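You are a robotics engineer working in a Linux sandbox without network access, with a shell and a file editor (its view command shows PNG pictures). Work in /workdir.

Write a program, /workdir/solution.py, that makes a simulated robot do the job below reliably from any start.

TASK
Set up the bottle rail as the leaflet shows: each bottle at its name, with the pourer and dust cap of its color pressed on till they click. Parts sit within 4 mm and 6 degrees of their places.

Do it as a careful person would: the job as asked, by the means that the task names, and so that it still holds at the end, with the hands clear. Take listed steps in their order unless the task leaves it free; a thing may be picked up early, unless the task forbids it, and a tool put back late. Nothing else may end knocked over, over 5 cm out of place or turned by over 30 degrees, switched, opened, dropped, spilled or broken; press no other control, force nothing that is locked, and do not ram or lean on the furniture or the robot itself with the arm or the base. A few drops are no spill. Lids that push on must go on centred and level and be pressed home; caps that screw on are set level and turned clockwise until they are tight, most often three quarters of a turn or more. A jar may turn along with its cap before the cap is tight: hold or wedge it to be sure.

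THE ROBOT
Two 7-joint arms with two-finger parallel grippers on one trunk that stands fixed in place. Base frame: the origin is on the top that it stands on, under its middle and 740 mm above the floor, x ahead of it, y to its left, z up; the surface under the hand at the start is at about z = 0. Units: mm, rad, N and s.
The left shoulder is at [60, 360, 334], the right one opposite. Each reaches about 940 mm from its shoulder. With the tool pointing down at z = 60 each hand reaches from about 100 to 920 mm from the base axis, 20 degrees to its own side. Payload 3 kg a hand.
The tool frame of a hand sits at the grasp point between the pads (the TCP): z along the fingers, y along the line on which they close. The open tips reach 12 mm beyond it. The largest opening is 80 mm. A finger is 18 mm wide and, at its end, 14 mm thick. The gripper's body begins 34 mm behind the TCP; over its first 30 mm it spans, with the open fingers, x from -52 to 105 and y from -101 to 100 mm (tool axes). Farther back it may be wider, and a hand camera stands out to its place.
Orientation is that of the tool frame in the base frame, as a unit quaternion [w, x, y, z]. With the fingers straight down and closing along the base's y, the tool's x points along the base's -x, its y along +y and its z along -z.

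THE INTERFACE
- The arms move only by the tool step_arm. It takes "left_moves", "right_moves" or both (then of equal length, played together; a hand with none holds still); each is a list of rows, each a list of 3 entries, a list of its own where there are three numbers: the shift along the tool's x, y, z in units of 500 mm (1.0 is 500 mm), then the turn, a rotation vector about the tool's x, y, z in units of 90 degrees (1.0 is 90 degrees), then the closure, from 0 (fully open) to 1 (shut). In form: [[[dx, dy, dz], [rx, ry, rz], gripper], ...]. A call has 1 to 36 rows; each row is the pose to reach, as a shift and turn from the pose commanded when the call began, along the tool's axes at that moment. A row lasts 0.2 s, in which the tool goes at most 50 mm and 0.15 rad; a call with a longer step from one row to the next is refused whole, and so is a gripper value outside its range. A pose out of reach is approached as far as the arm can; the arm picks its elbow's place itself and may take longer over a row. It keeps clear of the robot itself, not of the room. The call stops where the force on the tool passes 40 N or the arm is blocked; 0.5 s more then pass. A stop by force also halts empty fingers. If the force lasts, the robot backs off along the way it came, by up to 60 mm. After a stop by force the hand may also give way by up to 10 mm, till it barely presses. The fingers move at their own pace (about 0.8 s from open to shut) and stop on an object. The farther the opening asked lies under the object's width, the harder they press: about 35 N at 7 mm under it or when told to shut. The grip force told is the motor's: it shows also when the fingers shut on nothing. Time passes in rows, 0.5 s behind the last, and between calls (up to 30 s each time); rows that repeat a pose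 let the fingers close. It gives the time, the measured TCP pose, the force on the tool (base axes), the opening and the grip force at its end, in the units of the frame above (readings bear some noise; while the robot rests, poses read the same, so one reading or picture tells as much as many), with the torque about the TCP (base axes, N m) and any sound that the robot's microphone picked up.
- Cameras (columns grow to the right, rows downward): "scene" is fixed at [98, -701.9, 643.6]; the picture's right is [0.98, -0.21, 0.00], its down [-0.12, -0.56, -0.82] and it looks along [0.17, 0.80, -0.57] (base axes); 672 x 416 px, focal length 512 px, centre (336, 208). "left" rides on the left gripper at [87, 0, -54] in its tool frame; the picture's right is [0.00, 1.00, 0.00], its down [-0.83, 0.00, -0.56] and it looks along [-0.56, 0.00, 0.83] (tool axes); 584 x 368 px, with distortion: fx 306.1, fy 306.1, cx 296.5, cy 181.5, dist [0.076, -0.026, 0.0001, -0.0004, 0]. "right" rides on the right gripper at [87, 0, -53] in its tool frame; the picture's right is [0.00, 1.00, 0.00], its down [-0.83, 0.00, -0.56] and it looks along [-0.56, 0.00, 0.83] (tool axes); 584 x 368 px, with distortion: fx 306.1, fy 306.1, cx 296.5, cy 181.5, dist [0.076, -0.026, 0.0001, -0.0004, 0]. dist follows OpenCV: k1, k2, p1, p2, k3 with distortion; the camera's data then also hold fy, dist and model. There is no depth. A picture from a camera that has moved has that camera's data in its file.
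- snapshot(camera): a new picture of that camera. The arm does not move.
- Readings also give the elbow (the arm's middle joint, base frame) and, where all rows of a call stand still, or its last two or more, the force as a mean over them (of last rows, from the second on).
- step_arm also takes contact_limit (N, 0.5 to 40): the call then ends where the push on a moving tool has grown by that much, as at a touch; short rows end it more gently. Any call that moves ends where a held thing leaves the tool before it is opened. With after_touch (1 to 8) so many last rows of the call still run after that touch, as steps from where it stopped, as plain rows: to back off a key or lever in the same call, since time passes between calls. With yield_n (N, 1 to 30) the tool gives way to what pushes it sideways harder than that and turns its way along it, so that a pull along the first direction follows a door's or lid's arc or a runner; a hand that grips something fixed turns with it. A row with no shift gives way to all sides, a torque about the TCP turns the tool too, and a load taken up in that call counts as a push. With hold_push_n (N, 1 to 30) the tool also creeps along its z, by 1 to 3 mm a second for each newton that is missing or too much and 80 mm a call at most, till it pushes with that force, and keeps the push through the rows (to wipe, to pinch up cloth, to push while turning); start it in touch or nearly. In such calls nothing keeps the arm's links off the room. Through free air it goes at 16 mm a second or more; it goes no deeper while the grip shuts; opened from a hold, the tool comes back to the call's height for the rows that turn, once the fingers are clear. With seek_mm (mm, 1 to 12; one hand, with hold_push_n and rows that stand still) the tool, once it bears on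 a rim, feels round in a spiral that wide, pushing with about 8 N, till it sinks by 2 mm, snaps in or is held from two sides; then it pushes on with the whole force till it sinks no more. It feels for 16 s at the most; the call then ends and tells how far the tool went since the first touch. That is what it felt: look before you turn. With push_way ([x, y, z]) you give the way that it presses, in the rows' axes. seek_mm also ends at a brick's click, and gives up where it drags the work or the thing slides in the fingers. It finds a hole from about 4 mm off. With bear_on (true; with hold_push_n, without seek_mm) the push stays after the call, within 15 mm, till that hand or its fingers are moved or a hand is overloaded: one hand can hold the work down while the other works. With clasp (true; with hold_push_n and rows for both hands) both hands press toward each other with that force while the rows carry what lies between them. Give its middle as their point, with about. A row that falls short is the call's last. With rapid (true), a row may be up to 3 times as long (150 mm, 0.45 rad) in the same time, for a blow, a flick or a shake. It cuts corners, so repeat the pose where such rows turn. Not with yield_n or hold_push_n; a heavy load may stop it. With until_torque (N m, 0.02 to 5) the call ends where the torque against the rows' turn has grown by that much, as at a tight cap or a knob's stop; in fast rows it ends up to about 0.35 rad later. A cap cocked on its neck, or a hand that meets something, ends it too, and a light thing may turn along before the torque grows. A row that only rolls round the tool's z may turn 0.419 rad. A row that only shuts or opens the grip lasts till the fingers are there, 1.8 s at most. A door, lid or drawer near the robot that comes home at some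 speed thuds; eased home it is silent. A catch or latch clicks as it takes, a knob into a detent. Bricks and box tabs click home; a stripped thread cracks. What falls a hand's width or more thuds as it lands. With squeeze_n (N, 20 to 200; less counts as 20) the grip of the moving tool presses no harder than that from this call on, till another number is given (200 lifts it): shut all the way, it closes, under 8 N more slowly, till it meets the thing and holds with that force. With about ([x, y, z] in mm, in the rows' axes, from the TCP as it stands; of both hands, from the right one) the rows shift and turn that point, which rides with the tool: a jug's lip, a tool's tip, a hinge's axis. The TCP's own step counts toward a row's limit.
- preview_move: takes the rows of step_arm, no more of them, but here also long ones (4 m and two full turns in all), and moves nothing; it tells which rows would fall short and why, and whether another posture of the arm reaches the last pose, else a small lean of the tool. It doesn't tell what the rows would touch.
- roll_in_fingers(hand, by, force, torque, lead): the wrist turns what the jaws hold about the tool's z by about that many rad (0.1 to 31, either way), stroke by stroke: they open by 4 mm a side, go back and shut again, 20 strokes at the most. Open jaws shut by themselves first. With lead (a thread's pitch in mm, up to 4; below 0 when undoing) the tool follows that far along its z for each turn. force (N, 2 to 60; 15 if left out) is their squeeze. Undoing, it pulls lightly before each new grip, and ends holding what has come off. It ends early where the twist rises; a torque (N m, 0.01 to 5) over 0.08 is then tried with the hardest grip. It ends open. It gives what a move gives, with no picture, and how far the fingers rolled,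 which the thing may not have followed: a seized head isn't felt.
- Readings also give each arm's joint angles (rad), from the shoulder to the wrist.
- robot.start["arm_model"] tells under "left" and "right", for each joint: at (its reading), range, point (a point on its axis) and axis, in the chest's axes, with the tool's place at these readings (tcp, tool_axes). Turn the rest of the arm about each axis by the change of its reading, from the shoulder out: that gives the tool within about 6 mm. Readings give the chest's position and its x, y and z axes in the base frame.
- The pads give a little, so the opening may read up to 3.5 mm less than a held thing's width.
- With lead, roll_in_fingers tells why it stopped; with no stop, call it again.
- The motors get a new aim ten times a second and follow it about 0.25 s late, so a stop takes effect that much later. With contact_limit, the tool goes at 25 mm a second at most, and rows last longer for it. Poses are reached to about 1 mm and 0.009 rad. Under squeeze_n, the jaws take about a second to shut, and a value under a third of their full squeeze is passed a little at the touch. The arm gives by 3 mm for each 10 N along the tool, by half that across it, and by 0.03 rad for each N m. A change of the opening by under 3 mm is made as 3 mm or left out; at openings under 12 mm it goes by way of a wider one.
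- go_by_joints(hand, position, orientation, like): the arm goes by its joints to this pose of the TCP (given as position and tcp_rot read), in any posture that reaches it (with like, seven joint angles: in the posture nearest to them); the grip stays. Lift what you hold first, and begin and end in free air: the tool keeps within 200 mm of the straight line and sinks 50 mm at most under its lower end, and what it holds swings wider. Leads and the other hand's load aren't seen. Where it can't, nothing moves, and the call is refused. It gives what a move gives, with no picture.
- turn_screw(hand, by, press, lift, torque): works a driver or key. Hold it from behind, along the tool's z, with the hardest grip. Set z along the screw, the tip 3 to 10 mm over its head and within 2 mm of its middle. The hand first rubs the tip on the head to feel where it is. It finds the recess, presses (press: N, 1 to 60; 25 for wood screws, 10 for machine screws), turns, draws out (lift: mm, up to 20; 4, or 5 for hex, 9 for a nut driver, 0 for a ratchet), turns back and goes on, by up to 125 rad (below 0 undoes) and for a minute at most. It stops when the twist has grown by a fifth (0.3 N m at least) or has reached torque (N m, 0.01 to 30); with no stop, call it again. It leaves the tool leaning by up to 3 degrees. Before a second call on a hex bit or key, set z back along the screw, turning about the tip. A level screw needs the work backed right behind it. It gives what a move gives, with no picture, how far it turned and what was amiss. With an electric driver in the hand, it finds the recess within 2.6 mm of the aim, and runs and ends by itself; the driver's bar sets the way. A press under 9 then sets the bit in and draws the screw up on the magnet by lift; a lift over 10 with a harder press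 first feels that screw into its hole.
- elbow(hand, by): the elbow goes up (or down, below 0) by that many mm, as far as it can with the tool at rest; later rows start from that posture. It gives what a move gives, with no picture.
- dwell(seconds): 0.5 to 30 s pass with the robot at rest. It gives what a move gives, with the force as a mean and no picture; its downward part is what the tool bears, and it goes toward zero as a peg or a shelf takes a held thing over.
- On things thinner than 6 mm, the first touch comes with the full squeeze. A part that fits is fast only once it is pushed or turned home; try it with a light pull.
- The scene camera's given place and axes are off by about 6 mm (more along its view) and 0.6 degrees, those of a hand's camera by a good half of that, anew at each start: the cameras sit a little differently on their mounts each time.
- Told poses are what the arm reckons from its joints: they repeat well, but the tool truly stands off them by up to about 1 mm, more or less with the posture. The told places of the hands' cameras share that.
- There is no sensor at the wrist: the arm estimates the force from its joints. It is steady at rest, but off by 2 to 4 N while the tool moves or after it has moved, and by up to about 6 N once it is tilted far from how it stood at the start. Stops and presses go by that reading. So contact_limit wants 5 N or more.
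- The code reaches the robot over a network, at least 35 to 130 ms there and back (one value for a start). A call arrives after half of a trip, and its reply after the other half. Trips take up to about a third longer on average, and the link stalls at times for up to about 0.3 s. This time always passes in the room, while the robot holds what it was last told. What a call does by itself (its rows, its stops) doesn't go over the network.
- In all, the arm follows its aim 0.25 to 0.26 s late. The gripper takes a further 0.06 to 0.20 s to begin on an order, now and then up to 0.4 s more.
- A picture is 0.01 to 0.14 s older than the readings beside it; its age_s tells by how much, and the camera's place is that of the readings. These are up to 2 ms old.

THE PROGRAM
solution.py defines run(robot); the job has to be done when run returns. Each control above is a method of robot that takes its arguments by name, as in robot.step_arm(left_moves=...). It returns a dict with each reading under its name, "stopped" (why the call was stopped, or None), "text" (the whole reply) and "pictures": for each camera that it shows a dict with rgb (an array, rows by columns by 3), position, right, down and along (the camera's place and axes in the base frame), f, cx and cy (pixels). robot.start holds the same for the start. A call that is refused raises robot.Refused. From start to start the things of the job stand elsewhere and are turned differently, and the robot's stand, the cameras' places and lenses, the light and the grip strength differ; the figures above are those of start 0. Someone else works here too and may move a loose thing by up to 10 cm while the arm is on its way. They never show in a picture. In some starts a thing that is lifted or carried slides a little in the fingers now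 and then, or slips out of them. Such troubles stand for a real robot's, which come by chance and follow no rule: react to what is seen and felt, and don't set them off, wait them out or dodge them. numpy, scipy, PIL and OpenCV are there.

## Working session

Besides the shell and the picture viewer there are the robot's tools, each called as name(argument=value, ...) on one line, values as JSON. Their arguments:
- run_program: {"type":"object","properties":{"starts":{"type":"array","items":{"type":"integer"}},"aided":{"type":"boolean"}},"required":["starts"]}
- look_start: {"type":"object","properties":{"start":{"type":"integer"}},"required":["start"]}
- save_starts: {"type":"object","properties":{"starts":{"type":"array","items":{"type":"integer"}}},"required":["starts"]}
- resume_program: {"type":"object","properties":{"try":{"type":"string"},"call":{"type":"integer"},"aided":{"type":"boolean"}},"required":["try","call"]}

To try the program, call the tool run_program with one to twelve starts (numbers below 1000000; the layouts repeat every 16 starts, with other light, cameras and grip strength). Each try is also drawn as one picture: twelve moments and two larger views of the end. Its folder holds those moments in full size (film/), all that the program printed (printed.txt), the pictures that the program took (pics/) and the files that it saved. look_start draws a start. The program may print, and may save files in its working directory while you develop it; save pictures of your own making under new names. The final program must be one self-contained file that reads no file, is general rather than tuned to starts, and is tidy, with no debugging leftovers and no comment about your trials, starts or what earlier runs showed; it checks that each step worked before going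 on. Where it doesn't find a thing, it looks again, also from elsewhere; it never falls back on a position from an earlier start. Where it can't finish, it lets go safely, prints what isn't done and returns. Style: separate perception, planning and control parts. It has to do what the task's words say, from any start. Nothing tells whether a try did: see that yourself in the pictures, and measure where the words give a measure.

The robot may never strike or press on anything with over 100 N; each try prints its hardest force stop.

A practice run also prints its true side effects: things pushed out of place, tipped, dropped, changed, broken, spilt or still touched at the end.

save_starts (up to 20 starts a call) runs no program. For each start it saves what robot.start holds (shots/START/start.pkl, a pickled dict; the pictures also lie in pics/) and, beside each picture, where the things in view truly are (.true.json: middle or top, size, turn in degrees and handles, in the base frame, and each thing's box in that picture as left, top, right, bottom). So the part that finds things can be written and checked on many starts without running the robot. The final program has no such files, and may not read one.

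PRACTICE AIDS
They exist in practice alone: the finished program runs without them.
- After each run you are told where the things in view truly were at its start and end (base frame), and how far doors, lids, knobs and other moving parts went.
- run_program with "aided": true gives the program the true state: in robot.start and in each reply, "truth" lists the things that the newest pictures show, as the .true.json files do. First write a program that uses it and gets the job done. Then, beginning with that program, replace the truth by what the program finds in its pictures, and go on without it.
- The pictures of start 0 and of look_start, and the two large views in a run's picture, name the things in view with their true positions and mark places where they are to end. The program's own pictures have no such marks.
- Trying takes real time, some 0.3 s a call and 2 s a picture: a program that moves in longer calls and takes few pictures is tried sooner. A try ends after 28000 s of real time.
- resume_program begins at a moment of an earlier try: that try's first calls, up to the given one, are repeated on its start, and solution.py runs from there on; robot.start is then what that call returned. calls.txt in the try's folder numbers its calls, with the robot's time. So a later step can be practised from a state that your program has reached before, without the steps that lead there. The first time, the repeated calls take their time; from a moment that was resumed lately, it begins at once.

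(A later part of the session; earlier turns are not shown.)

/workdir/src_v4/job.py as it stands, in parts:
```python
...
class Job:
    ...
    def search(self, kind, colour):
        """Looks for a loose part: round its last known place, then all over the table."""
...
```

run_program(starts=[90,91,92,93,94,95,96,97,98,99,100,101])

```text
start 90: the program ran to its end; ended at 731 s after 422 calls; force stops 0; side effects: none; picture: runs/045_start90/film.png
truly, at the start (base frame, mm): bottle rail middle [309.0, 84.0, 25.0], turned 171.0 degrees; small light rum bottle middle [210.0, 387.0, 78.0], turned -45.0 degrees; small gold rum bottle middle [334.0, 245.0, 78.0], turned 25.0 degrees; small dark rum bottle middle [404.0, 386.0, 78.0], turned 102.0 degrees; small lime juice bottle middle [433.0, 489.0, 78.0], turned 33.0 degrees; blue pourer middle [390.0, -190.0, 42.0], turned -77.0 degrees; blue dust cap middle [105.0, -176.0, 8.0], turned 11.0 degrees; yellow pourer middle [366.0, -93.0, 42.0], turned -77.0 degrees; yellow dust cap middle [191.0, -197.0, 8.0], turned 79.0 degrees; red pourer middle [304.0, -325.0, 19.0], turned -120.0 degrees; red dust cap middle [200.0, -86.0, 8.0], turned 15.0 degrees; green pourer middle [378.0, -142.0, 42.0], turned -77.0 degrees; green dust cap middle [245.0, -132.0, 8.0], turned 136.0 degrees; leaflet middle [624.0, 79.0, 133.0], turned -82.0 degrees; drying block middle [384.0, -166.0, 14.0], turned -77.0 degrees
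truly, at the end (base frame, mm): bottle rail middle [309.0, 84.0, 25.0], turned 171.0 degrees; small light rum bottle middle [420.0, 68.0, 86.0], turned -156.0 degrees; small gold rum bottle middle [347.0, 80.0, 86.0], turned 16.0 degrees; small dark rum bottle middle [272.0, 89.0, 86.0], turned 64.0 degrees; small lime juice bottle middle [200.0, 103.0, 86.0], turned -88.0 degrees; blue pourer middle [420.0, 68.0, 177.0], turned -69.0 degrees; blue dust cap middle [420.0, 68.0, 199.0], turned 49.0 degrees; yellow pourer middle [347.0, 80.0, 177.0], turned -29.0 degrees; yellow dust cap middle [347.0, 80.0, 199.0], turned -112.0 degrees; red pourer middle [272.0, 89.0, 177.0], turned -90.0 degrees; red dust cap middle [272.0, 89.0, 199.0], turned -113.0 degrees; green pourer middle [200.0, 103.0, 177.0], turned -31.0 degrees; green dust cap middle [200.0, 103.0, 199.0], turned -86.0 degrees
The yellow bottle is in place.
The red bottle is in place.
The green bottle is in place.
The blue bottle is in place.
The blue pourer is in place.
The yellow pourer is in place.
The green pourer is in place.
The red pourer is in place.
The red cap is in place.
The yellow cap is in place.
The green cap is in place.
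The blue cap is in place.
The bottle rail is set up.

start 91: the program ran to its end; ended at 903 s after 511 calls; force stops 0; side effects: none; picture: runs/045_start91/film.png
truly, at the start (base frame, mm): bottle rail middle [263.0, 128.0, 25.0], turned 135.0 degrees; small light rum bottle middle [179.0, 441.0, 78.0], turned 123.0 degrees; small gold rum bottle middle [467.0, 440.0, 78.0], turned -160.0 degrees; small dark rum bottle middle [427.0, 355.0, 78.0], turned 8.0 degrees; small lime juice bottle middle [337.0, 455.0, 78.0], turned -78.0 degrees; blue pourer middle [397.0, -246.0, 42.0], turned -89.0 degrees; blue dust cap middle [304.0, -318.0, 8.0], turned -74.0 degrees; yellow pourer middle [385.0, -79.0, 19.0], turned -43.0 degrees; yellow dust cap middle [89.0, -90.0, 8.0], turned -58.0 degrees; red pourer middle [398.0, -296.0, 42.0], turned -89.0 degrees; red dust cap middle [201.0, -68.0, 8.0], turned 42.0 degrees; green pourer middle [397.0, -196.0, 42.0], turned -89.0 degrees; green dust cap middle [259.0, -204.0, 8.0], turned -172.0 degrees; leaflet middle [594.0, 79.0, 133.0], turned -107.0 degrees; drying block middle [397.0, -221.0, 14.0], turned -89.0 degrees
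truly, at the end (base frame, mm): bottle rail middle [263.0, 128.0, 25.0], turned 135.0 degrees; small light rum bottle middle [342.0, 50.0, 86.0], turned 99.0 degrees; small gold rum bottle middle [291.0, 103.0, 86.0], turned -87.0 degrees; small dark rum bottle middle [238.0, 154.0, 86.0], turned 79.0 degrees; small lime juice bottle middle [185.0, 206.0, 86.0], turned -29.0 degrees; blue pourer middle [342.0, 50.0, 177.0], turned -71.0 degrees; blue dust cap middle [342.0, 50.0, 199.0], turned -112.0 degrees; yellow pourer middle [291.0, 103.0, 177.0], turned 53.0 degrees; yellow dust cap middle [291.0, 103.0, 199.0], turned 52.0 degrees; red pourer middle [238.0, 154.0, 177.0], turned -19.0 degrees; red dust cap middle [238.0, 154.0, 199.0], turned 63.0 degrees; green pourer middle [185.0, 206.0, 177.0], turned -108.0 degrees; green dust cap middle [185.0, 206.0, 199.0], turned 52.0 degrees
The red bottle is in place.
The yellow bottle is in place.
The green bottle is in place.
The blue bottle is in place.
The red pourer is in place.
The blue pourer is in place.
The green pourer is in place.
The yellow pourer is in place.
The red cap is in place.
Trying again: the blue cap slipped out of the fingers.
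The green cap is in place.
The yellow cap is in place.
The blue cap is in place.
The bottle rail is set up.

start 92: the program ran to its end; ended at 861 s after 437 calls; force stops 0; side effects: none; picture: runs/045_start92/film.png
truly, at the start (base frame, mm): bottle rail middle [352.0, 129.0, 25.0], turned 144.0 degrees; small light rum bottle middle [200.0, 433.0, 78.0], turned -117.0 degrees; small gold rum bottle middle [615.0, 342.0, 78.0], turned 64.0 degrees; small dark rum bottle middle [370.0, 389.0, 78.0], turned -154.0 degrees; small lime juice bottle middle [526.0, 429.0, 78.0], turned -1.0 degrees; blue pourer middle [362.0, -218.0, 42.0], turned -103.0 degrees; blue dust cap middle [146.0, -238.0, 8.0], turned 37.0 degrees; yellow pourer middle [384.0, -121.0, 42.0], turned -103.0 degrees; yellow dust cap middle [154.0, -116.0, 8.0], turned 53.0 degrees; red pourer middle [460.0, -320.0, 19.0], turned -136.0 degrees; red dust cap middle [268.0, -98.0, 8.0], turned -175.0 degrees; green pourer middle [373.0, -169.0, 42.0], turned -103.0 degrees; green dust cap middle [280.0, -261.0, 8.0], turned 37.0 degrees; leaflet middle [641.0, 26.0, 133.0], turned -83.0 degrees; drying block middle [367.0, -194.0, 14.0], turned -103.0 degrees
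truly, at the end (base frame, mm): bottle rail middle [352.0, 129.0, 25.0], turned 144.0 degrees; small light rum bottle middle [442.0, 65.0, 86.0], turned 143.0 degrees; small gold rum bottle middle [382.0, 108.0, 86.0], turned 42.0 degrees; small dark rum bottle middle [320.0, 151.0, 86.0], turned -103.0 degrees; small lime juice bottle middle [263.0, 196.0, 86.0], turned -172.0 degrees; blue pourer middle [442.0, 65.0, 177.0], turned -104.0 degrees; blue dust cap middle [442.0, 65.0, 199.0], turned -157.0 degrees; yellow pourer middle [382.0, 108.0, 177.0], turned -63.0 degrees; yellow dust cap middle [382.0, 108.0, 199.0], turned 72.0 degrees; red pourer middle [320.0, 151.0, 177.0], turned 68.0 degrees; red dust cap middle [320.0, 151.0, 199.0], turned 45.0 degrees; green pourer middle [263.0, 196.0, 177.0], turned -170.0 degrees; green dust cap middle [263.0, 196.0, 199.0], turned 63.0 degrees
The red bottle is in place.
The yellow bottle is in place.
The green bottle is in place.
The blue bottle is in place.
The yellow pourer is in place.
The red pourer is in place.
The blue pourer is in place.
The green pourer is in place.
The yellow cap is in place.
The red cap is in place.
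The green cap is in place.
Trying again: the blue cap slipped out of the fingers.
The blue cap is in place.
The bottle rail is set up.

start 93: the program ran to its end; ended at 1002 s after 510 calls; force stops 0; side effects: none; picture: runs/045_start93/film.png
truly, at the start (base frame, mm): bottle rail middle [293.0, 103.0, 25.0], turned -96.0 degrees; small light rum bottle middle [264.0, 510.0, 78.0], turned 149.0 degrees; small gold rum bottle middle [403.0, 300.0, 78.0], turned -170.0 degrees; small dark rum bottle middle [149.0, 203.0, 78.0], turned 110.0 degrees; small lime juice bottle middle [463.0, 393.0, 78.0], turned -66.0 degrees; blue pourer middle [264.0, -173.0, 19.0], turned -124.0 degrees; blue dust cap middle [187.0, -304.0, 8.0], turned -25.0 degrees; yellow pourer middle [388.0, -113.0, 42.0], turned -88.0 degrees; yellow dust cap middle [200.0, -162.0, 8.0], turned 78.0 degrees; red pourer middle [480.0, -293.0, 19.0], turned 119.0 degrees; red dust cap middle [316.0, -94.0, 8.0], turned 114.0 degrees; green pourer middle [390.0, -163.0, 42.0], turned -88.0 degrees; green dust cap middle [247.0, -272.0, 8.0], turned 42.0 degrees; leaflet middle [581.0, -17.0, 133.0], turned -93.0 degrees; drying block middle [391.0, -188.0, 14.0], turned -88.0 degrees
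truly, at the end (base frame, mm): bottle rail middle [293.0, 103.0, 25.0], turned -96.0 degrees; small light rum bottle middle [307.0, 214.0, 86.0], turned 107.0 degrees; small gold rum bottle middle [298.0, 140.0, 86.0], turned 150.0 degrees; small dark rum bottle middle [290.0, 66.0, 86.0], turned 130.0 degrees; small lime juice bottle middle [280.0, -7.0, 86.0], turned -111.0 degrees; blue pourer middle [307.0, 214.0, 177.0], turned 38.0 degrees; blue dust cap middle [307.0, 214.0, 199.0], turned -2.0 degrees; yellow pourer middle [298.0, 140.0, 177.0], turned -138.0 degrees; yellow dust cap middle [298.0, 140.0, 199.0], turned -22.0 degrees; red pourer middle [290.0, 66.0, 177.0], turned -9.0 degrees; red dust cap middle [290.0, 66.0, 199.0], turned -42.0 degrees; green pourer middle [280.0, -7.0, 177.0], turned -89.0 degrees; green dust cap middle [280.0, -7.0, 199.0], turned -54.0 degrees
The yellow bottle is in place.
The green bottle is in place.
The blue bottle is in place.
The red bottle is in place.
The green pourer is in place.
The yellow pourer is in place.
The blue pourer is in place.
The red pourer is in place.
The green cap is in place.
The yellow cap is in place.
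The red cap is in place.
Trying again: the blue cap lies otherwise than planned.
Trying again: the blue cap lies otherwise than planned.
Trying again: the blue cap lies otherwise than planned.
The blue cap is in place.
The bottle rail is set up.

start 94: the program ran to its end; ended at 863 s after 473 calls; force stops 0; side effects: none; picture: runs/045_start94/film.png
truly, at the start (base frame, mm): bottle rail middle [336.0, 262.0, 25.0], turned -136.0 degrees; small light rum bottle middle [137.0, 464.0, 78.0], turned 35.0 degrees; small gold rum bottle middle [483.0, 454.0, 78.0], turned -74.0 degrees; small dark rum bottle middle [282.0, 507.0, 78.0], turned -119.0 degrees; small lime juice bottle middle [487.0, 601.0, 78.0], turned -13.0 degrees; blue pourer middle [436.0, -98.0, 42.0], turned -90.0 degrees; blue dust cap middle [168.0, -202.0, 8.0], turned -161.0 degrees; yellow pourer middle [436.0, 2.0, 42.0], turned -90.0 degrees; yellow dust cap middle [210.0, 72.0, 8.0], turned 145.0 degrees; red pourer middle [499.0, -246.0, 19.0], turned -12.0 degrees; red dust cap middle [186.0, -13.0, 8.0], turned -65.0 degrees; green pourer middle [436.0, -48.0, 42.0], turned -90.0 degrees; green dust cap middle [252.0, -71.0, 8.0], turned -109.0 degrees; leaflet middle [629.0, 71.0, 133.0], turned -82.0 degrees; drying block middle [436.0, -73.0, 14.0], turned -90.0 degrees
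truly, at the end (base frame, mm): bottle rail middle [336.0, 262.0, 25.0], turned -136.0 degrees; small light rum bottle middle [416.0, 339.0, 86.0], turned 52.0 degrees; small gold rum bottle middle [364.0, 288.0, 86.0], turned -123.0 degrees; small dark rum bottle middle [310.0, 236.0, 86.0], turned 151.0 degrees; small lime juice bottle middle [256.0, 183.0, 86.0], turned -91.0 degrees; blue pourer middle [416.0, 339.0, 177.0], turned -42.0 degrees; blue dust cap middle [416.0, 339.0, 199.0], turned 50.0 degrees; yellow pourer middle [364.0, 288.0, 177.0], turned -67.0 degrees; yellow dust cap middle [364.0, 288.0, 199.0], turned -72.0 degrees; red pourer middle [310.0, 236.0, 177.0], turned -47.0 degrees; red dust cap middle [310.0, 236.0, 199.0], turned 72.0 degrees; green pourer middle [256.0, 183.0, 177.0], turned -73.0 degrees; green dust cap middle [256.0, 183.0, 199.0], turned -55.0 degrees
The yellow bottle is in place.
The red bottle is in place.
The green bottle is in place.
The blue bottle is in place.
The blue pourer is in place.
The red pourer is in place.
The yellow pourer is in place.
The green pourer is in place.
The green cap is in place.
Trying again: the red cap slipped out of the fingers.
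The red cap is in place.
The blue cap is in place.
The yellow cap is in place.
The bottle rail is set up.

start 95: the program ran to its end; ended at 849 s after 431 calls; force stops 0; side effects: none; picture: runs/045_start95/film.png
truly, at the start (base frame, mm): bottle rail middle [272.0, 166.0, 25.0], turned -21.0 degrees; small gold rum bottle middle [437.0, 409.0, 78.0], turned -170.0 degrees; small dark rum bottle middle [306.0, 329.0, 78.0], turned -122.0 degrees; small lime juice bottle middle [431.0, 502.0, 78.0], turned -18.0 degrees; blue pourer middle [494.0, -150.0, 19.0], turned 97.0 degrees; blue dust cap middle [170.0, -158.0, 8.0], turned 102.0 degrees; yellow pourer middle [352.0, 22.0, 42.0], turned -81.0 degrees; yellow dust cap middle [176.0, 4.0, 8.0], turned 5.0 degrees; red pourer middle [404.0, -269.0, 19.0], turned -15.0 degrees; red dust cap middle [265.0, -10.0, 8.0], turned 92.0 degrees; green pourer middle [360.0, -27.0, 42.0], turned -81.0 degrees; green dust cap middle [300.0, -242.0, 8.0], turned 85.0 degrees; leaflet middle [590.0, 167.0, 133.0], turned -90.0 degrees
truly, at the end (base frame, mm): bottle rail middle [272.0, 166.0, 25.0], turned -21.0 degrees; small light rum bottle middle [169.0, 203.0, 86.0], turned -161.0 degrees; small gold rum bottle middle [238.0, 179.0, 86.0], turned 171.0 degrees; small dark rum bottle middle [307.0, 153.0, 86.0], turned -102.0 degrees; small lime juice bottle middle [375.0, 125.0, 86.0], turned -48.0 degrees; blue pourer middle [169.0, 203.0, 177.0], turned -103.0 degrees; blue dust cap middle [169.0, 203.0, 199.0], turned -113.0 degrees; yellow pourer middle [238.0, 179.0, 177.0], turned -36.0 degrees; yellow dust cap middle [238.0, 179.0, 199.0], turned -112.0 degrees;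 red pourer middle [307.0, 153.0, 177.0], turned 61.0 degrees; red dust cap middle [307.0, 153.0, 199.0], turned -94.0 degrees; green pourer middle [375.0, 125.0, 177.0], turned -48.0 degrees; green dust cap middle [375.0, 125.0, 199.0], turned 2.0 degrees
The yellow bottle is in place.
The red bottle is in place.
The green bottle is in place.
The blue bottle is in place.
The yellow pourer is in place.
The green pourer is in place.
The red pourer is in place.
The blue pourer is in place.
Trying again: the green cap has moved.
The yellow cap is in place.
The blue cap is in place.
The green cap is in place.
The red cap is in place.
The bottle rail is set up.

start 96: the program ran to its end; ended at 944 s after 475 calls; force stops 0; side effects: none; picture: runs/045_start96/film.png
truly, at the start (base frame, mm): bottle rail middle [338.0, 52.0, 25.0], turned 9.0 degrees; small light rum bottle middle [262.0, 373.0, 78.0], turned -64.0 degrees; small gold rum bottle middle [437.0, 215.0, 78.0], turned 160.0 degrees; small dark rum bottle middle [307.0, 266.0, 78.0], turned 65.0 degrees; small lime juice bottle middle [394.0, 327.0, 78.0], turned 7.0 degrees; blue pourer middle [355.0, -269.0, 42.0], turned -92.0 degrees; blue dust cap middle [173.0, -189.0, 8.0], turned 90.0 degrees; yellow pourer middle [389.0, -124.0, 19.0], turned 55.0 degrees; yellow dust cap middle [184.0, -77.0, 8.0], turned -135.0 degrees; red pourer middle [423.0, -279.0, 19.0], turned 128.0 degrees; red dust cap middle [278.0, -72.0, 8.0], turned 14.0 degrees; green pourer middle [356.0, -219.0, 42.0], turned -92.0 degrees; green dust cap middle [279.0, -166.0, 8.0], turned 125.0 degrees; leaflet middle [650.0, 43.0, 133.0], turned -85.0 degrees; drying block middle [356.0, -244.0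, 14.0], turned -92.0 degrees
truly, at the end (base frame, mm): bottle rail middle [338.0, 52.0, 25.0], turned 9.0 degrees; small light rum bottle middle [230.0, 34.0, 86.0], turned -154.0 degrees; small gold rum bottle middle [302.0, 45.0, 86.0], turned 151.0 degrees; small dark rum bottle middle [374.0, 55.0, 86.0], turned 34.0 degrees; small lime juice bottle middle [449.0, 68.0, 86.0], turned -43.0 degrees; blue pourer middle [230.0, 34.0, 177.0], turned -51.0 degrees; blue dust cap middle [230.0, 34.0, 199.0], turned -138.0 degrees; yellow pourer middle [302.0, 45.0, 177.0], turned -65.0 degrees; yellow dust cap middle [302.0, 45.0, 199.0], turned -57.0 degrees; red pourer middle [374.0, 55.0, 177.0], turned -93.0 degrees; red dust cap middle [374.0, 55.0, 199.0], turned -47.0 degrees; green pourer middle [449.0, 68.0, 177.0], turned -120.0 degrees; green dust cap middle [449.0, 68.0, 199.0], turned -62.0 degrees
Trying again: the yellow bottle is not where it was.
The red bottle is in place.
The green bottle is in place.
The yellow bottle is in place.
The blue bottle is in place.
The green pourer is in place.
The blue pourer is in place.
The red pourer is in place.
Trying again: the yellow pourer lies otherwise than planned.
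The yellow pourer is in place.
The green cap is in place.
The blue cap is in place.
The yellow cap is in place.
The red cap is in place.
The bottle rail is set up.

start 97: the program ran to its end; ended at 874 s after 456 calls; force stops 0; side effects: none; picture: runs/045_start97/film.png
truly, at the start (base frame, mm): bottle rail middle [274.0, 55.0, 25.0], turned 164.0 degrees; small light rum bottle middle [287.0, 403.0, 78.0], turned 100.0 degrees; small gold rum bottle middle [495.0, 236.0, 78.0], turned -108.0 degrees; small dark rum bottle middle [333.0, 251.0, 78.0], turned -84.0 degrees; small lime juice bottle middle [417.0, 358.0, 78.0], turned -13.0 degrees; blue pourer middle [432.0, -265.0, 19.0], turned 65.0 degrees; blue dust cap middle [211.0, -247.0, 8.0], turned 104.0 degrees; yellow pourer middle [472.0, -58.0, 19.0], turned 2.0 degrees; yellow dust cap middle [214.0, -117.0, 8.0], turned -39.0 degrees; red pourer middle [487.0, -293.0, 19.0], turned 132.0 degrees; red dust cap middle [335.0, -98.0, 8.0], turned -161.0 degrees; green pourer middle [494.0, -157.0, 19.0], turned -20.0 degrees; green dust cap middle [311.0, -258.0, 16.0], turned -95.0 degrees; leaflet middle [656.0, 40.0, 133.0], turned -92.0 degrees; drying block middle [385.0, -250.0, 14.0], turned -90.0 degrees
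truly, at the end (base frame, mm): bottle rail middle [274.0, 55.0, 25.0], turned 164.0 degrees; small light rum bottle middle [382.0, 26.0, 86.0], turned 119.0 degrees; small gold rum bottle middle [310.0, 47.0, 86.0], turned -94.0 degrees; small dark rum bottle middle [239.0, 66.0, 86.0], turned -104.0 degrees; small lime juice bottle middle [167.0, 85.0, 86.0], turned 117.0 degrees; blue pourer middle [382.0, 26.0, 177.0], turned -59.0 degrees; blue dust cap middle [382.0, 26.0, 199.0], turned -34.0 degrees; yellow pourer middle [310.0, 47.0, 177.0], turned 60.0 degrees; yellow dust cap middle [310.0, 47.0, 199.0], turned -77.0 degrees; red pourer middle [239.0, 66.0, 177.0], turned 63.0 degrees; red dust cap middle [239.0, 66.0, 199.0], turned -108.0 degrees; green pourer middle [167.0, 85.0, 177.0], turned -138.0 degrees; green dust cap middle [167.0, 85.0, 199.0], turned 111.0 degrees
The yellow bottle is in place.
The red bottle is in place.
The green bottle is in place.
The blue bottle is in place.
The red pourer is in place.
The green pourer is in place.
The yellow pourer is in place.
The blue pourer is in place.
The green cap is in place.
Trying again: the yellow cap has moved.
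The red cap is in place.
The yellow cap is in place.
The blue cap is in place.
The bottle rail is set up.

start 98: the program ran to its end; ended at 757 s after 447 calls; force stops 0; side effects: none; picture: runs/045_start98/film.png
truly, at the start (base frame, mm): bottle rail middle [317.0, 149.0, 25.0], turned 7.0 degrees; small light rum bottle middle [343.0, 276.0, 78.0], turned -118.0 degrees; small gold rum bottle middle [346.0, 362.0, 78.0], turned -77.0 degrees; small dark rum bottle middle [158.0, 256.0, 78.0], turned -9.0 degrees; small lime juice bottle middle [484.0, 396.0, 78.0], turned 121.0 degrees; blue pourer middle [463.0, -172.0, 42.0], turned -76.0 degrees; blue dust cap middle [104.0, -226.0, 8.0], turned -83.0 degrees; yellow pourer middle [248.0, -54.0, 19.0], turned 83.0 degrees; yellow dust cap middle [115.0, -104.0, 8.0], turned 17.0 degrees; red pourer middle [523.0, -304.0, 19.0], turned -53.0 degrees; red dust cap middle [215.0, -145.0, 8.0], turned 138.0 degrees; green pourer middle [451.0, -123.0, 42.0], turned -76.0 degrees; green dust cap middle [220.0, -198.0, 8.0], turned 101.0 degrees; drying block middle [457.0, -148.0, 14.0], turned -76.0 degrees; leaflet middle [661.0, 38.0, 133.0], turned -91.0 degrees
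truly, at the end (base frame, mm): bottle rail middle [317.0, 149.0, 25.0], turned 7.0 degrees; small light rum bottle middle [205.0, 134.0, 86.0], turned -88.0 degrees; small gold rum bottle middle [279.0, 143.0, 86.0], turned -37.0 degrees; small dark rum bottle middle [354.0, 153.0, 86.0], turned -69.0 degrees; small lime juice bottle middle [429.0, 164.0, 86.0], turned 170.0 degrees; blue pourer middle [205.0, 134.0, 177.0], turned -23.0 degrees; blue dust cap middle [205.0, 134.0, 199.0], turned -147.0 degrees; yellow pourer middle [279.0, 143.0, 177.0], turned -71.0 degrees; yellow dust cap middle [279.0, 143.0, 199.0], turned -112.0 degrees; red pourer middle [354.0, 153.0, 177.0], turned -97.0 degrees; red dust cap middle [354.0, 153.0, 199.0], turned -91.0 degrees; green pourer middle [429.0, 164.0, 177.0], turned -57.0 degrees; green dust cap middle [429.0, 164.0, 199.0], turned 38.0 degrees
The blue bottle is in place.
The yellow bottle is in place.
The green bottle is in place.
The red bottle is in place.
The blue pourer is in place.
The green pourer is in place.
The red pourer is in place.
The yellow pourer is in place.
The yellow cap is in place.
The green cap is in place.
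The red cap is in place.
Trying again: the blue cap lies otherwise than planned.
The blue cap is in place.
The bottle rail is set up.

start 99: the program ran to its end; ended at 784 s after 409 calls; force stops 0; side effects: none; picture: runs/045_start99/film.png
truly, at the start (base frame, mm): bottle rail middle [334.0, 199.0, 25.0], turned -51.0 degrees; small light rum bottle middle [210.0, 485.0, 78.0], turned 52.0 degrees; small gold rum bottle middle [315.0, 492.0, 78.0], turned 158.0 degrees; small dark rum bottle middle [266.0, 395.0, 78.0], turned 155.0 degrees; small lime juice bottle middle [431.0, 504.0, 78.0], turned 161.0 degrees; blue pourer middle [418.0, -95.0, 42.0], turned -84.0 degrees; blue dust cap middle [303.0, -273.0, 8.0], turned 57.0 degrees; yellow pourer middle [408.0, 4.0, 42.0], turned -84.0 degrees; yellow dust cap middle [204.0, -143.0, 8.0], turned 144.0 degrees; red pourer middle [505.0, -119.0, 19.0], turned 68.0 degrees; red dust cap middle [332.0, -53.0, 8.0], turned -140.0 degrees; green pourer middle [413.0, -46.0, 42.0], turned -84.0 degrees; green dust cap middle [267.0, -74.0, 8.0], turned -157.0 degrees; leaflet middle [612.0, 176.0, 133.0], turned -99.0 degrees; drying block middle [416.0, -70.0, 14.0], turned -84.0 degrees
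truly, at the end (base frame, mm): bottle rail middle [334.0, 199.0, 25.0], turned -51.0 degrees; small light rum bottle middle [266.0, 285.0, 86.0], turned 61.0 degrees; small gold rum bottle middle [312.0, 230.0, 86.0], turned 91.0 degrees; small dark rum bottle middle [357.0, 171.0, 86.0], turned 117.0 degrees; small lime juice bottle middle [405.0, 112.0, 86.0], turned 136.0 degrees; blue pourer middle [266.0, 285.0, 177.0], turned 52.0 degrees; blue dust cap middle [266.0, 285.0, 199.0], turned 10.0 degrees; yellow pourer middle [312.0, 230.0, 177.0], turned -57.0 degrees; yellow dust cap middle [312.0, 230.0, 199.0], turned 50.0 degrees; red pourer middle [357.0, 171.0, 177.0], turned -147.0 degrees; red dust cap middle [357.0, 171.0, 199.0], turned 28.0 degrees; green pourer middle [405.0, 112.0, 177.0], turned -93.0 degrees; green dust cap middle [405.0, 112.0, 199.0], turned -89.0 degrees
The yellow bottle is in place.
The red bottle is in place.
The green bottle is in place.
The blue bottle is in place.
The green pourer is in place.
The yellow pourer is in place.
The blue pourer is in place.
The red pourer is in place.
The blue cap is in place.
The red cap is in place.
The yellow cap is in place.
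The green cap is in place.
The bottle rail is set up.

start 100: the program ran to its end; ended at 770 s after 451 calls; force stops 0; side effects: none; picture: runs/045_start100/film.png
truly, at the start (base frame, mm): bottle rail middle [316.0, 69.0, 25.0], turned 164.0 degrees; small light rum bottle middle [213.0, 424.0, 78.0], turned 83.0 degrees; small gold rum bottle middle [381.0, 268.0, 78.0], turned -7.0 degrees; small dark rum bottle middle [191.0, 275.0, 78.0], turned 51.0 degrees; small lime juice bottle middle [464.0, 400.0, 78.0], turned 144.0 degrees; blue pourer middle [495.0, -230.0, 42.0], turned -66.0 degrees; blue dust cap middle [267.0, -294.0, 8.0], turned 1.0 degrees; yellow pourer middle [347.0, -133.0, 19.0], turned 99.0 degrees; red pourer middle [292.0, -353.0, 19.0], turned -177.0 degrees; red dust cap middle [266.0, -159.0, 8.0], turned 173.0 degrees; green pourer middle [475.0, -184.0, 42.0], turned -66.0 degrees; green dust cap middle [241.0, -235.0, 8.0], turned 12.0 degrees; drying block middle [485.0, -207.0, 14.0], turned -66.0 degrees; leaflet middle [631.0, 203.0, 133.0], turned -89.0 degrees
truly, at the end (base frame, mm): bottle rail middle [316.0, 69.0, 25.0], turned 164.0 degrees; small light rum bottle middle [423.0, 39.0, 86.0], turned 32.0 degrees; small gold rum bottle middle [353.0, 61.0, 86.0], turned -16.0 degrees; small dark rum bottle middle [282.0, 78.0, 86.0], turned 0.0 degrees; blue pourer middle [423.0, 39.0, 177.0], turned -45.0 degrees; blue dust cap middle [423.0, 39.0, 199.0], turned -70.0 degrees; yellow pourer middle [353.0, 61.0, 177.0], turned 60.0 degrees; yellow dust cap middle [353.0, 61.0, 199.0], turned 47.0 degrees; red pourer middle [282.0, 78.0, 177.0], turned 57.0 degrees; red dust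 cap middle [282.0, 78.0, 199.0], turned -106.0 degrees; green dust cap middle [211.0, 100.0, 199.0], turned -67.0 degrees
The yellow bottle is in place.
The green bottle is in place.
The blue bottle is in place.
The red bottle is in place.
The blue pourer is in place.
The green pourer is in place.
The red pourer is in place.
The yellow pourer is in place.
The blue cap is in place.
The green cap is in place.
The red cap is in place.
The yellow cap is in place.
The bottle rail is set up.

start 101: the program ran to its end; ended at 937 s after 480 calls; force stops 0; side effects: none; picture: runs/045_start101/film.png
truly, at the start (base frame, mm): bottle rail middle [315.0, 67.0, 25.0], turned 26.0 degrees; small light rum bottle middle [207.0, 328.0, 78.0], turned 69.0 degrees; small gold rum bottle middle [396.0, 226.0, 78.0], turned -23.0 degrees; small dark rum bottle middle [343.0, 378.0, 78.0], turned 157.0 degrees; small lime juice bottle middle [440.0, 315.0, 78.0], turned 166.0 degrees; blue pourer middle [334.0, -305.0, 19.0], turned 79.0 degrees; blue dust cap middle [254.0, -375.0, 8.0], turned -35.0 degrees; yellow pourer middle [354.0, -86.0, 19.0], turned 72.0 degrees; yellow dust cap middle [163.0, -110.0, 8.0], turned 167.0 degrees; red pourer middle [473.0, -318.0, 19.0], turned -72.0 degrees; red dust cap middle [261.0, -99.0, 8.0], turned 114.0 degrees; green pourer middle [385.0, -225.0, 42.0], turned -90.0 degrees; green dust cap middle [224.0, -299.0, 8.0], turned -33.0 degrees; leaflet middle [661.0, 37.0, 133.0], turned -91.0 degrees; drying block middle [385.0, -250.0, 14.0], turned -90.0 degrees
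truly, at the end (base frame, mm): bottle rail middle [315.0, 67.0, 25.0], turned 26.0 degrees; small light rum bottle middle [215.0, 19.0, 86.0], turned -1.0 degrees; small gold rum bottle middle [281.0, 50.0, 86.0], turned -34.0 degrees; small dark rum bottle middle [347.0, 82.0, 86.0], turned -135.0 degrees; small lime juice bottle middle [416.0, 114.0, 86.0], turned -174.0 degrees; blue pourer middle [215.0, 19.0, 177.0], turned -88.0 degrees; blue dust cap middle [215.0, 19.0, 199.0], turned -46.0 degrees; yellow pourer middle [281.0, 50.0, 177.0], turned -80.0 degrees; yellow dust cap middle [281.0, 50.0, 199.0], turned -82.0 degrees; red pourer middle [347.0, 82.0, 177.0], turned -52.0 degrees; red dust cap middle [347.0, 82.0, 199.0], turned -73.0 degrees; green pourer middle [416.0, 114.0, 177.0], turned -69.0 degrees; green dust cap middle [416.0, 114.0, 199.0], turned -61.0 degrees
The yellow bottle is in place.
The red bottle is in place.
The green bottle is in place.
The blue bottle is in place.
The red pourer is in place.
The green pourer is in place.
The yellow pourer is in place.
The blue pourer is in place.
The green cap is in place.
The blue cap is in place.
The red cap is in place.
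Trying again: the yellow cap lies otherwise than planned.
The yellow cap is in place.
The bottle rail is set up.
```

View /workdir/runs/045_start100/film.png

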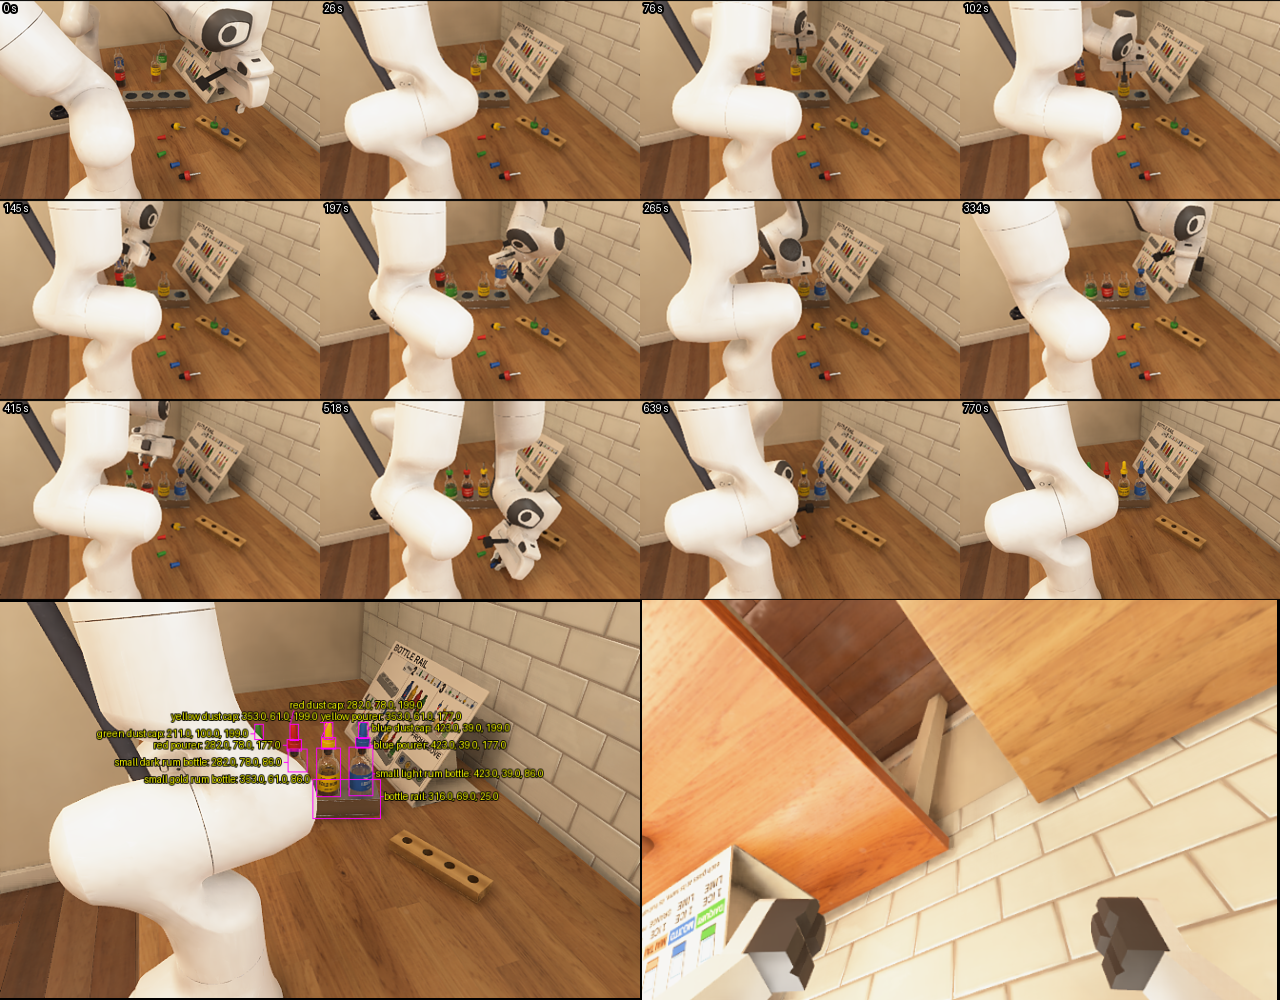

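```bash
cd /workdir; for f in runs/038_*/dev.txt runs/044_*/dev.txt; do grep -q "cap slipped" $f || continue; echo "## $f"; grep -E "choose|  st |  gj |MISHAP|move_aside" $f | grep -B4 "cap slipped" | sed -E 's/ \[[- 0-9.]{30,}\] ?/ /; s/F \[[^]]*\] //; s/stopped.*left the tool.*/LEFT/' | cut -c1-100; done
```

```text
## runs/038_start1041/dev.txt
405  667   st l 1  [205.3, -225.8, 39.8] w 38.0 0.0 
406  669   st l 7 8.0 [209.8, -244.0, 16.6] w 38.0 0.1 
407  671   st l 1  [209.8, -244.0, 16.8] w 11.7 5.2 
408  674   st l 10  [194.7, -187.7, 241.7] w 11.5 0.0 
409  674 MISHAP the blue cap slipped out of the fingers
## runs/038_start1042/dev.txt
504  756   st l 1  [336.5, -259.8, 44.4] w 35.0 0.1 
505  758   st l 7 8.0 [329.8, -254.7, 15.1] w 35.0 0.0 
506  759   st l 1  [329.7, -254.8, 16.1] w 13.4 11.9 
507  761   st l 9  [349.0, -270.9, 185.2] w 12.0 0.0  STOP LEFT
508  761 MISHAP the blue cap slipped out of the fingers
## runs/038_start1047/dev.txt
336  540   st l 1  [319.3, -208.8, 44.8] w 35.5 0.0 
337  542   st l 7 8.0 [312.1, -211.8, 15.2] w 35.5 0.0 
338  543   st l 1  [312.1, -211.8, 15.2] w 12.2 3.5 
339  544   st l 9  [334.6, -203.3, 113.7] w 11.6 0.2  STOP LEFT
340  544 MISHAP the blue cap slipped out of the fingers
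--
359  586   st l 7 8.0 [332.6, -208.0, 15.7] w 28.5 0.1 
360  587   st l 1  [332.6, -208.0, 15.9] w 12.0 2.0 
361  590   st l 9  [355.9, -202.1, 257.1] w 12.0 2.1 
362  598   gj l [169. 103. 298.] dq 4.42 dt 8.1 off 0.09  HEARD thud
363  598 MISHAP the blue cap slipped out of the fingers
## runs/038_start1053/dev.txt
383  654   st l 1  [315.4, -92.3, 15.6] w 19.8 0.1 
384  655   st l 1  [315.4, -92.3, 15.6] w 15.8 0.1 
385  657   st l 1  [315.4, -92.3, 15.5] w 6.8 32.1  STOP LEFT
386  660   st l 10  [321.1, -124.3, 255.1] w 12.0 0.1 
387  660 MISHAP the red cap slipped out of the fingers
## runs/044_start1063/dev.txt
434  784   st l 1  [254.8, -7.2, 17.0] w 12.4 2.3 
435  787   st l 10  [221.6, -49.7, 244.2] w 12.4 1.3 
435  787 plan_move_aside [295. 308.   8.]
436  811   gj l [294. 308. 312.] dq 1.06 dt 24.2 off 0.01  HEARD thud, thud
437  811 MISHAP the red cap slipped out of the fingers
## runs/044_start1069/dev.txt
282  548   st l 7 8.0 [250.1, -269.6, 16.8] w 37.2 0.0 
283  549   st l 1  [250.1, -269.7, 16.7] w 12.0 3.5 
284  552   st l 10  [285.4, -237.4, 248.5] w 12.0 2.6 
285  555   gj l [286. -12. 297.] dq 0.38 dt 3.1 off 4.02  STOP LEFT
286  555 MISHAP the green cap slipped out of the fingers
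--
393  735   st l 1  [315.7, -93.3, 16.0] w 9.9 5.9 
394  737   st l 10  [320.7, -124.9, 255.1] w 9.9 6.3 
394  737 plan_move_aside [456. 336.   9.]
395  767   gj l [426.  -8. 312.] dq 0.41 dt 29.9 off 0.02  HEARD thud
396  767 MISHAP the red cap slipped out of the fingers
```

```bash
cd /workdir; cat > tmp/t_slip.py <<'E'
import re,glob
rows=[]
for f in sorted(glob.glob('/workdir/runs/03[68]_*/dev.txt')+glob.glob('/workdir/runs/04[14]_*/dev.txt')):
    for blk in open(f).read().split('==== choose')[1:]:
        head=blk.split('\n')[0]
        if ' cap ' not in head or 'take_hold' not in blk: continue
        after=blk.split('take_hold',1)[1].split('\n')
        st=[(int(m[1]),float(m[2]),float(m[3])) for l in after for m in [re.search(r' st . (\d+) .* w ([\d.]+) ([\d.]+)',l)] if m]
        k=next((i for i,s in enumerate(st) if s[0]>1),None)
        if not k: continue
        rows.append((st[k-1][2],st[k-1][1],st[k][2],'aside' in head,'slipped' in blk,f.split('/')[-2],re.search(r'az.*open',head)[0]))
print(len(rows),sum(r[4] for r in rows))
for lo,hi in ((0,2.5),(2.5,3.6),(3.6,5),(5,7),(7,10),(10,99)):
    for aside in (False,True):
        R=[r for r in rows if lo<=r[0]<hi and r[3]==aside]; print((lo,hi),'aside' if aside else 'seat ',len(R),sum(r[4] for r in R),end=' | ')
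    print()
for r in rows:
    if r[4]: print(r)
print('aside:',sorted((r[6].replace(' open',''),r[1],r[0],int(r[4])) for r in rows if r[3]))
E
python3 tmp/t_slip.py
```

```text
212 8
(0, 2.5) seat  40 1 | (0, 2.5) aside 7 1 | 
(2.5, 3.6) seat  58 2 | (2.5, 3.6) aside 13 0 | 
(3.6, 5) seat  33 0 | (3.6, 5) aside 12 0 | 
(5, 7) seat  25 1 | (5, 7) aside 11 1 | 
(7, 10) seat  3 0 | (7, 10) aside 1 0 | 
(10, 99) seat  6 1 | (10, 99) aside 3 1 | 
(5.2, 11.7, 0.0, False, True, '038_start1041', 'az 0 lean -38 h 19 open')
(11.9, 13.4, 0.0, False, True, '038_start1042', 'az 0 lean -15 h 19 open')
(3.5, 12.2, 0.2, False, True, '038_start1047', 'az 0 lean -15 h 19 open')
(2.0, 12.0, 2.1, False, True, '038_start1047', 'az 0 lean -15 h 19 open')
(32.1, 6.8, 0.1, True, True, '038_start1053', 'az 345 lean 20 h 16 open')
(2.3, 12.4, 1.3, True, True, '044_start1063', 'az 180 lean -35 h 16 open')
(3.5, 12.0, 2.6, False, True, '044_start1069', 'az 0 lean -30 h 19 open')
(5.9, 9.9, 6.3, True, True, '044_start1069', 'az 345 lean 20 h 16 open')
aside: [('az 0 lean 0 h 16', 12.0, 2.1, 0), ('az 0 lean 12 h 16', 10.3, 5.7, 0), ('az 0 lean 12 h 16', 10.4, 4.7, 0), ('az 0 lean 12 h 16', 13.8, 11.0, 0), ('az 0 lean 20 h 16', 10.4, 6.5, 0), ('az 0 lean 20 h 16', 10.8, 5.2, 0), ('az 0 lean 20 h 16', 12.1, 3.1, 0), ('az 0 lean 20 h 16', 12.7, 6.2, 0), ('az 0 lean 20 h 16', 12.9, 4.8, 0), ('az 0 lean 20 h 16', 13.0, 5.0, 0), ('az 165 lean -35 h 16', 12.0, 3.2, 0), ('az 165 lean -35 h 16', 12.4, 2.9, 0), ('az 165 lean -35 h 16', 14.0, 10.0, 0), ('az 180 lean -20 h 16', 10.1, 4.8, 0), ('az 180 lean -20 h 16', 12.2, 2.6, 0), ('az 180 lean -35 h 16', 10.1, 6.7, 0), ('az 180 lean -35 h 16', 10.3, 5.1, 0), ('az 180 lean -35 h 16', 10.8, 3.6, 0), ('az 180 lean -35 h 16', 12.4, 2.3, 1), ('az 180 lean -35 h 16',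 12.5, 3.0, 0), ('az 180 lean -35 h 16', 12.6, 2.5, 0), ('az 180 lean 0 h 16', 10.2, 5.1, 0), ('az 180 lean 0 h 16', 10.4, 4.7, 0), ('az 180 lean 0 h 16', 10.6, 4.0, 0), ('az 180 lean 0 h 16', 11.7, 1.9, 0), ('az 180 lean 12 h 16', 11.5, 4.1, 0), ('az 180 lean 12 h 16', 12.3, 3.2, 0), ('az 180 lean 20 h 16', 11.7, 7.4, 0), ('az 180 lean 20 h 16', 12.4, 3.0, 0), ('az 180 lean 20 h 16', 12.9, 4.9, 0), ('az 180 lean 20 h 16', 13.2, 4.4, 0), ('az 195 lean 20 h 16', 9.9, 5.9, 0), ('az 195 lean 20 h 16', 10.4, 4.7, 0), ('az 195 lean 20 h 16', 12.4, 1.5, 0), ('az 210 lean 0 h 16', 10.7, 4.2, 0), ('az 210 lean 0 h 16', 12.0, 2.0, 0), ('az 270 lean -35 h 16', 25.2, 2.9, 0), ('az 270 lean -35 h 16', 25.9, 3.3, 0), ('az 270 lean -35 h 16', 27.5, 1.6, 0), ('az 270 lean 12 h 16', 23.2, 5.3, 0), ('az 270 lean 12 h 16', 26.0, 3.0, 0), ('az 270 lean 12 h 16', 26.9, 2.3, 0), ('az 270 lean 20 h 16', 24.5, 3.3, 0), ('az 270 lean 20 h 16', 24.7, 3.1, 0), ('az 345 lean 20 h 16', 6.8, 32.1, 1), ('az 345 lean 20 h 16', 9.9, 5.9, 1), ('az 345 lean 20 h 16', 10.3, 4.7, 0)]
```

```bash
cd /workdir; cmp solution.py tmp/solution_v8.py && cmp solution.py runs/045_start101/solution.py && echo "same as tested"; grep -nE "open\(|pickle|truth|_D\[|hack|TODO" solution.py | head; awk 'length>120' solution.py | wc -l; python3 - <<'E'
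import numpy as np
# rail x, y, turn; then the blue, yellow, red and green cap's x, y (run 045)
R={90:(309,84,171,420,68,347,80,272,89,200,103),91:(263,128,135,342,50,291,103,238,154,185,206),92:(352,129,144,442,65,382,108,320,151,263,196),93:(293,103,-96,307,214,298,140,290,66,280,-7),94:(336,262,-136,416,339,364,288,310,236,256,183),95:(272,166,-21,169,203,238,179,307,153,375,125),96:(338,52,9,230,34,302,45,374,55,449,68),97:(274,55,164,382,26,310,47,239,66,167,85),98:(317,149,7,205,134,279,143,354,153,429,164),99:(334,199,-51,266,285,312,230,357,171,405,112),100:(316,69,164,423,39,353,61,282,78,211,100),101:(315,67,26,215,19,281,50,347,82,416,114)}
for n,r in R.items():
    a=np.radians(r[2]); w=np.array(r[:2])+np.outer([-111,-37,37,111],[np.cos(a),np.sin(a)])
    print(n,np.linalg.norm(w-np.reshape(r[3:],(4,2)),axis=1).max().round(1),end='; ')
E
```

```text
same as tested
0
90 2.3; 91 2.2; 92 2.1; 93 2.5; 94 1.9; 95 2.8; 96 2.8; 97 2.2; 98 2.3; 99 2.6; 100 2.6; 101 2.1; 
```

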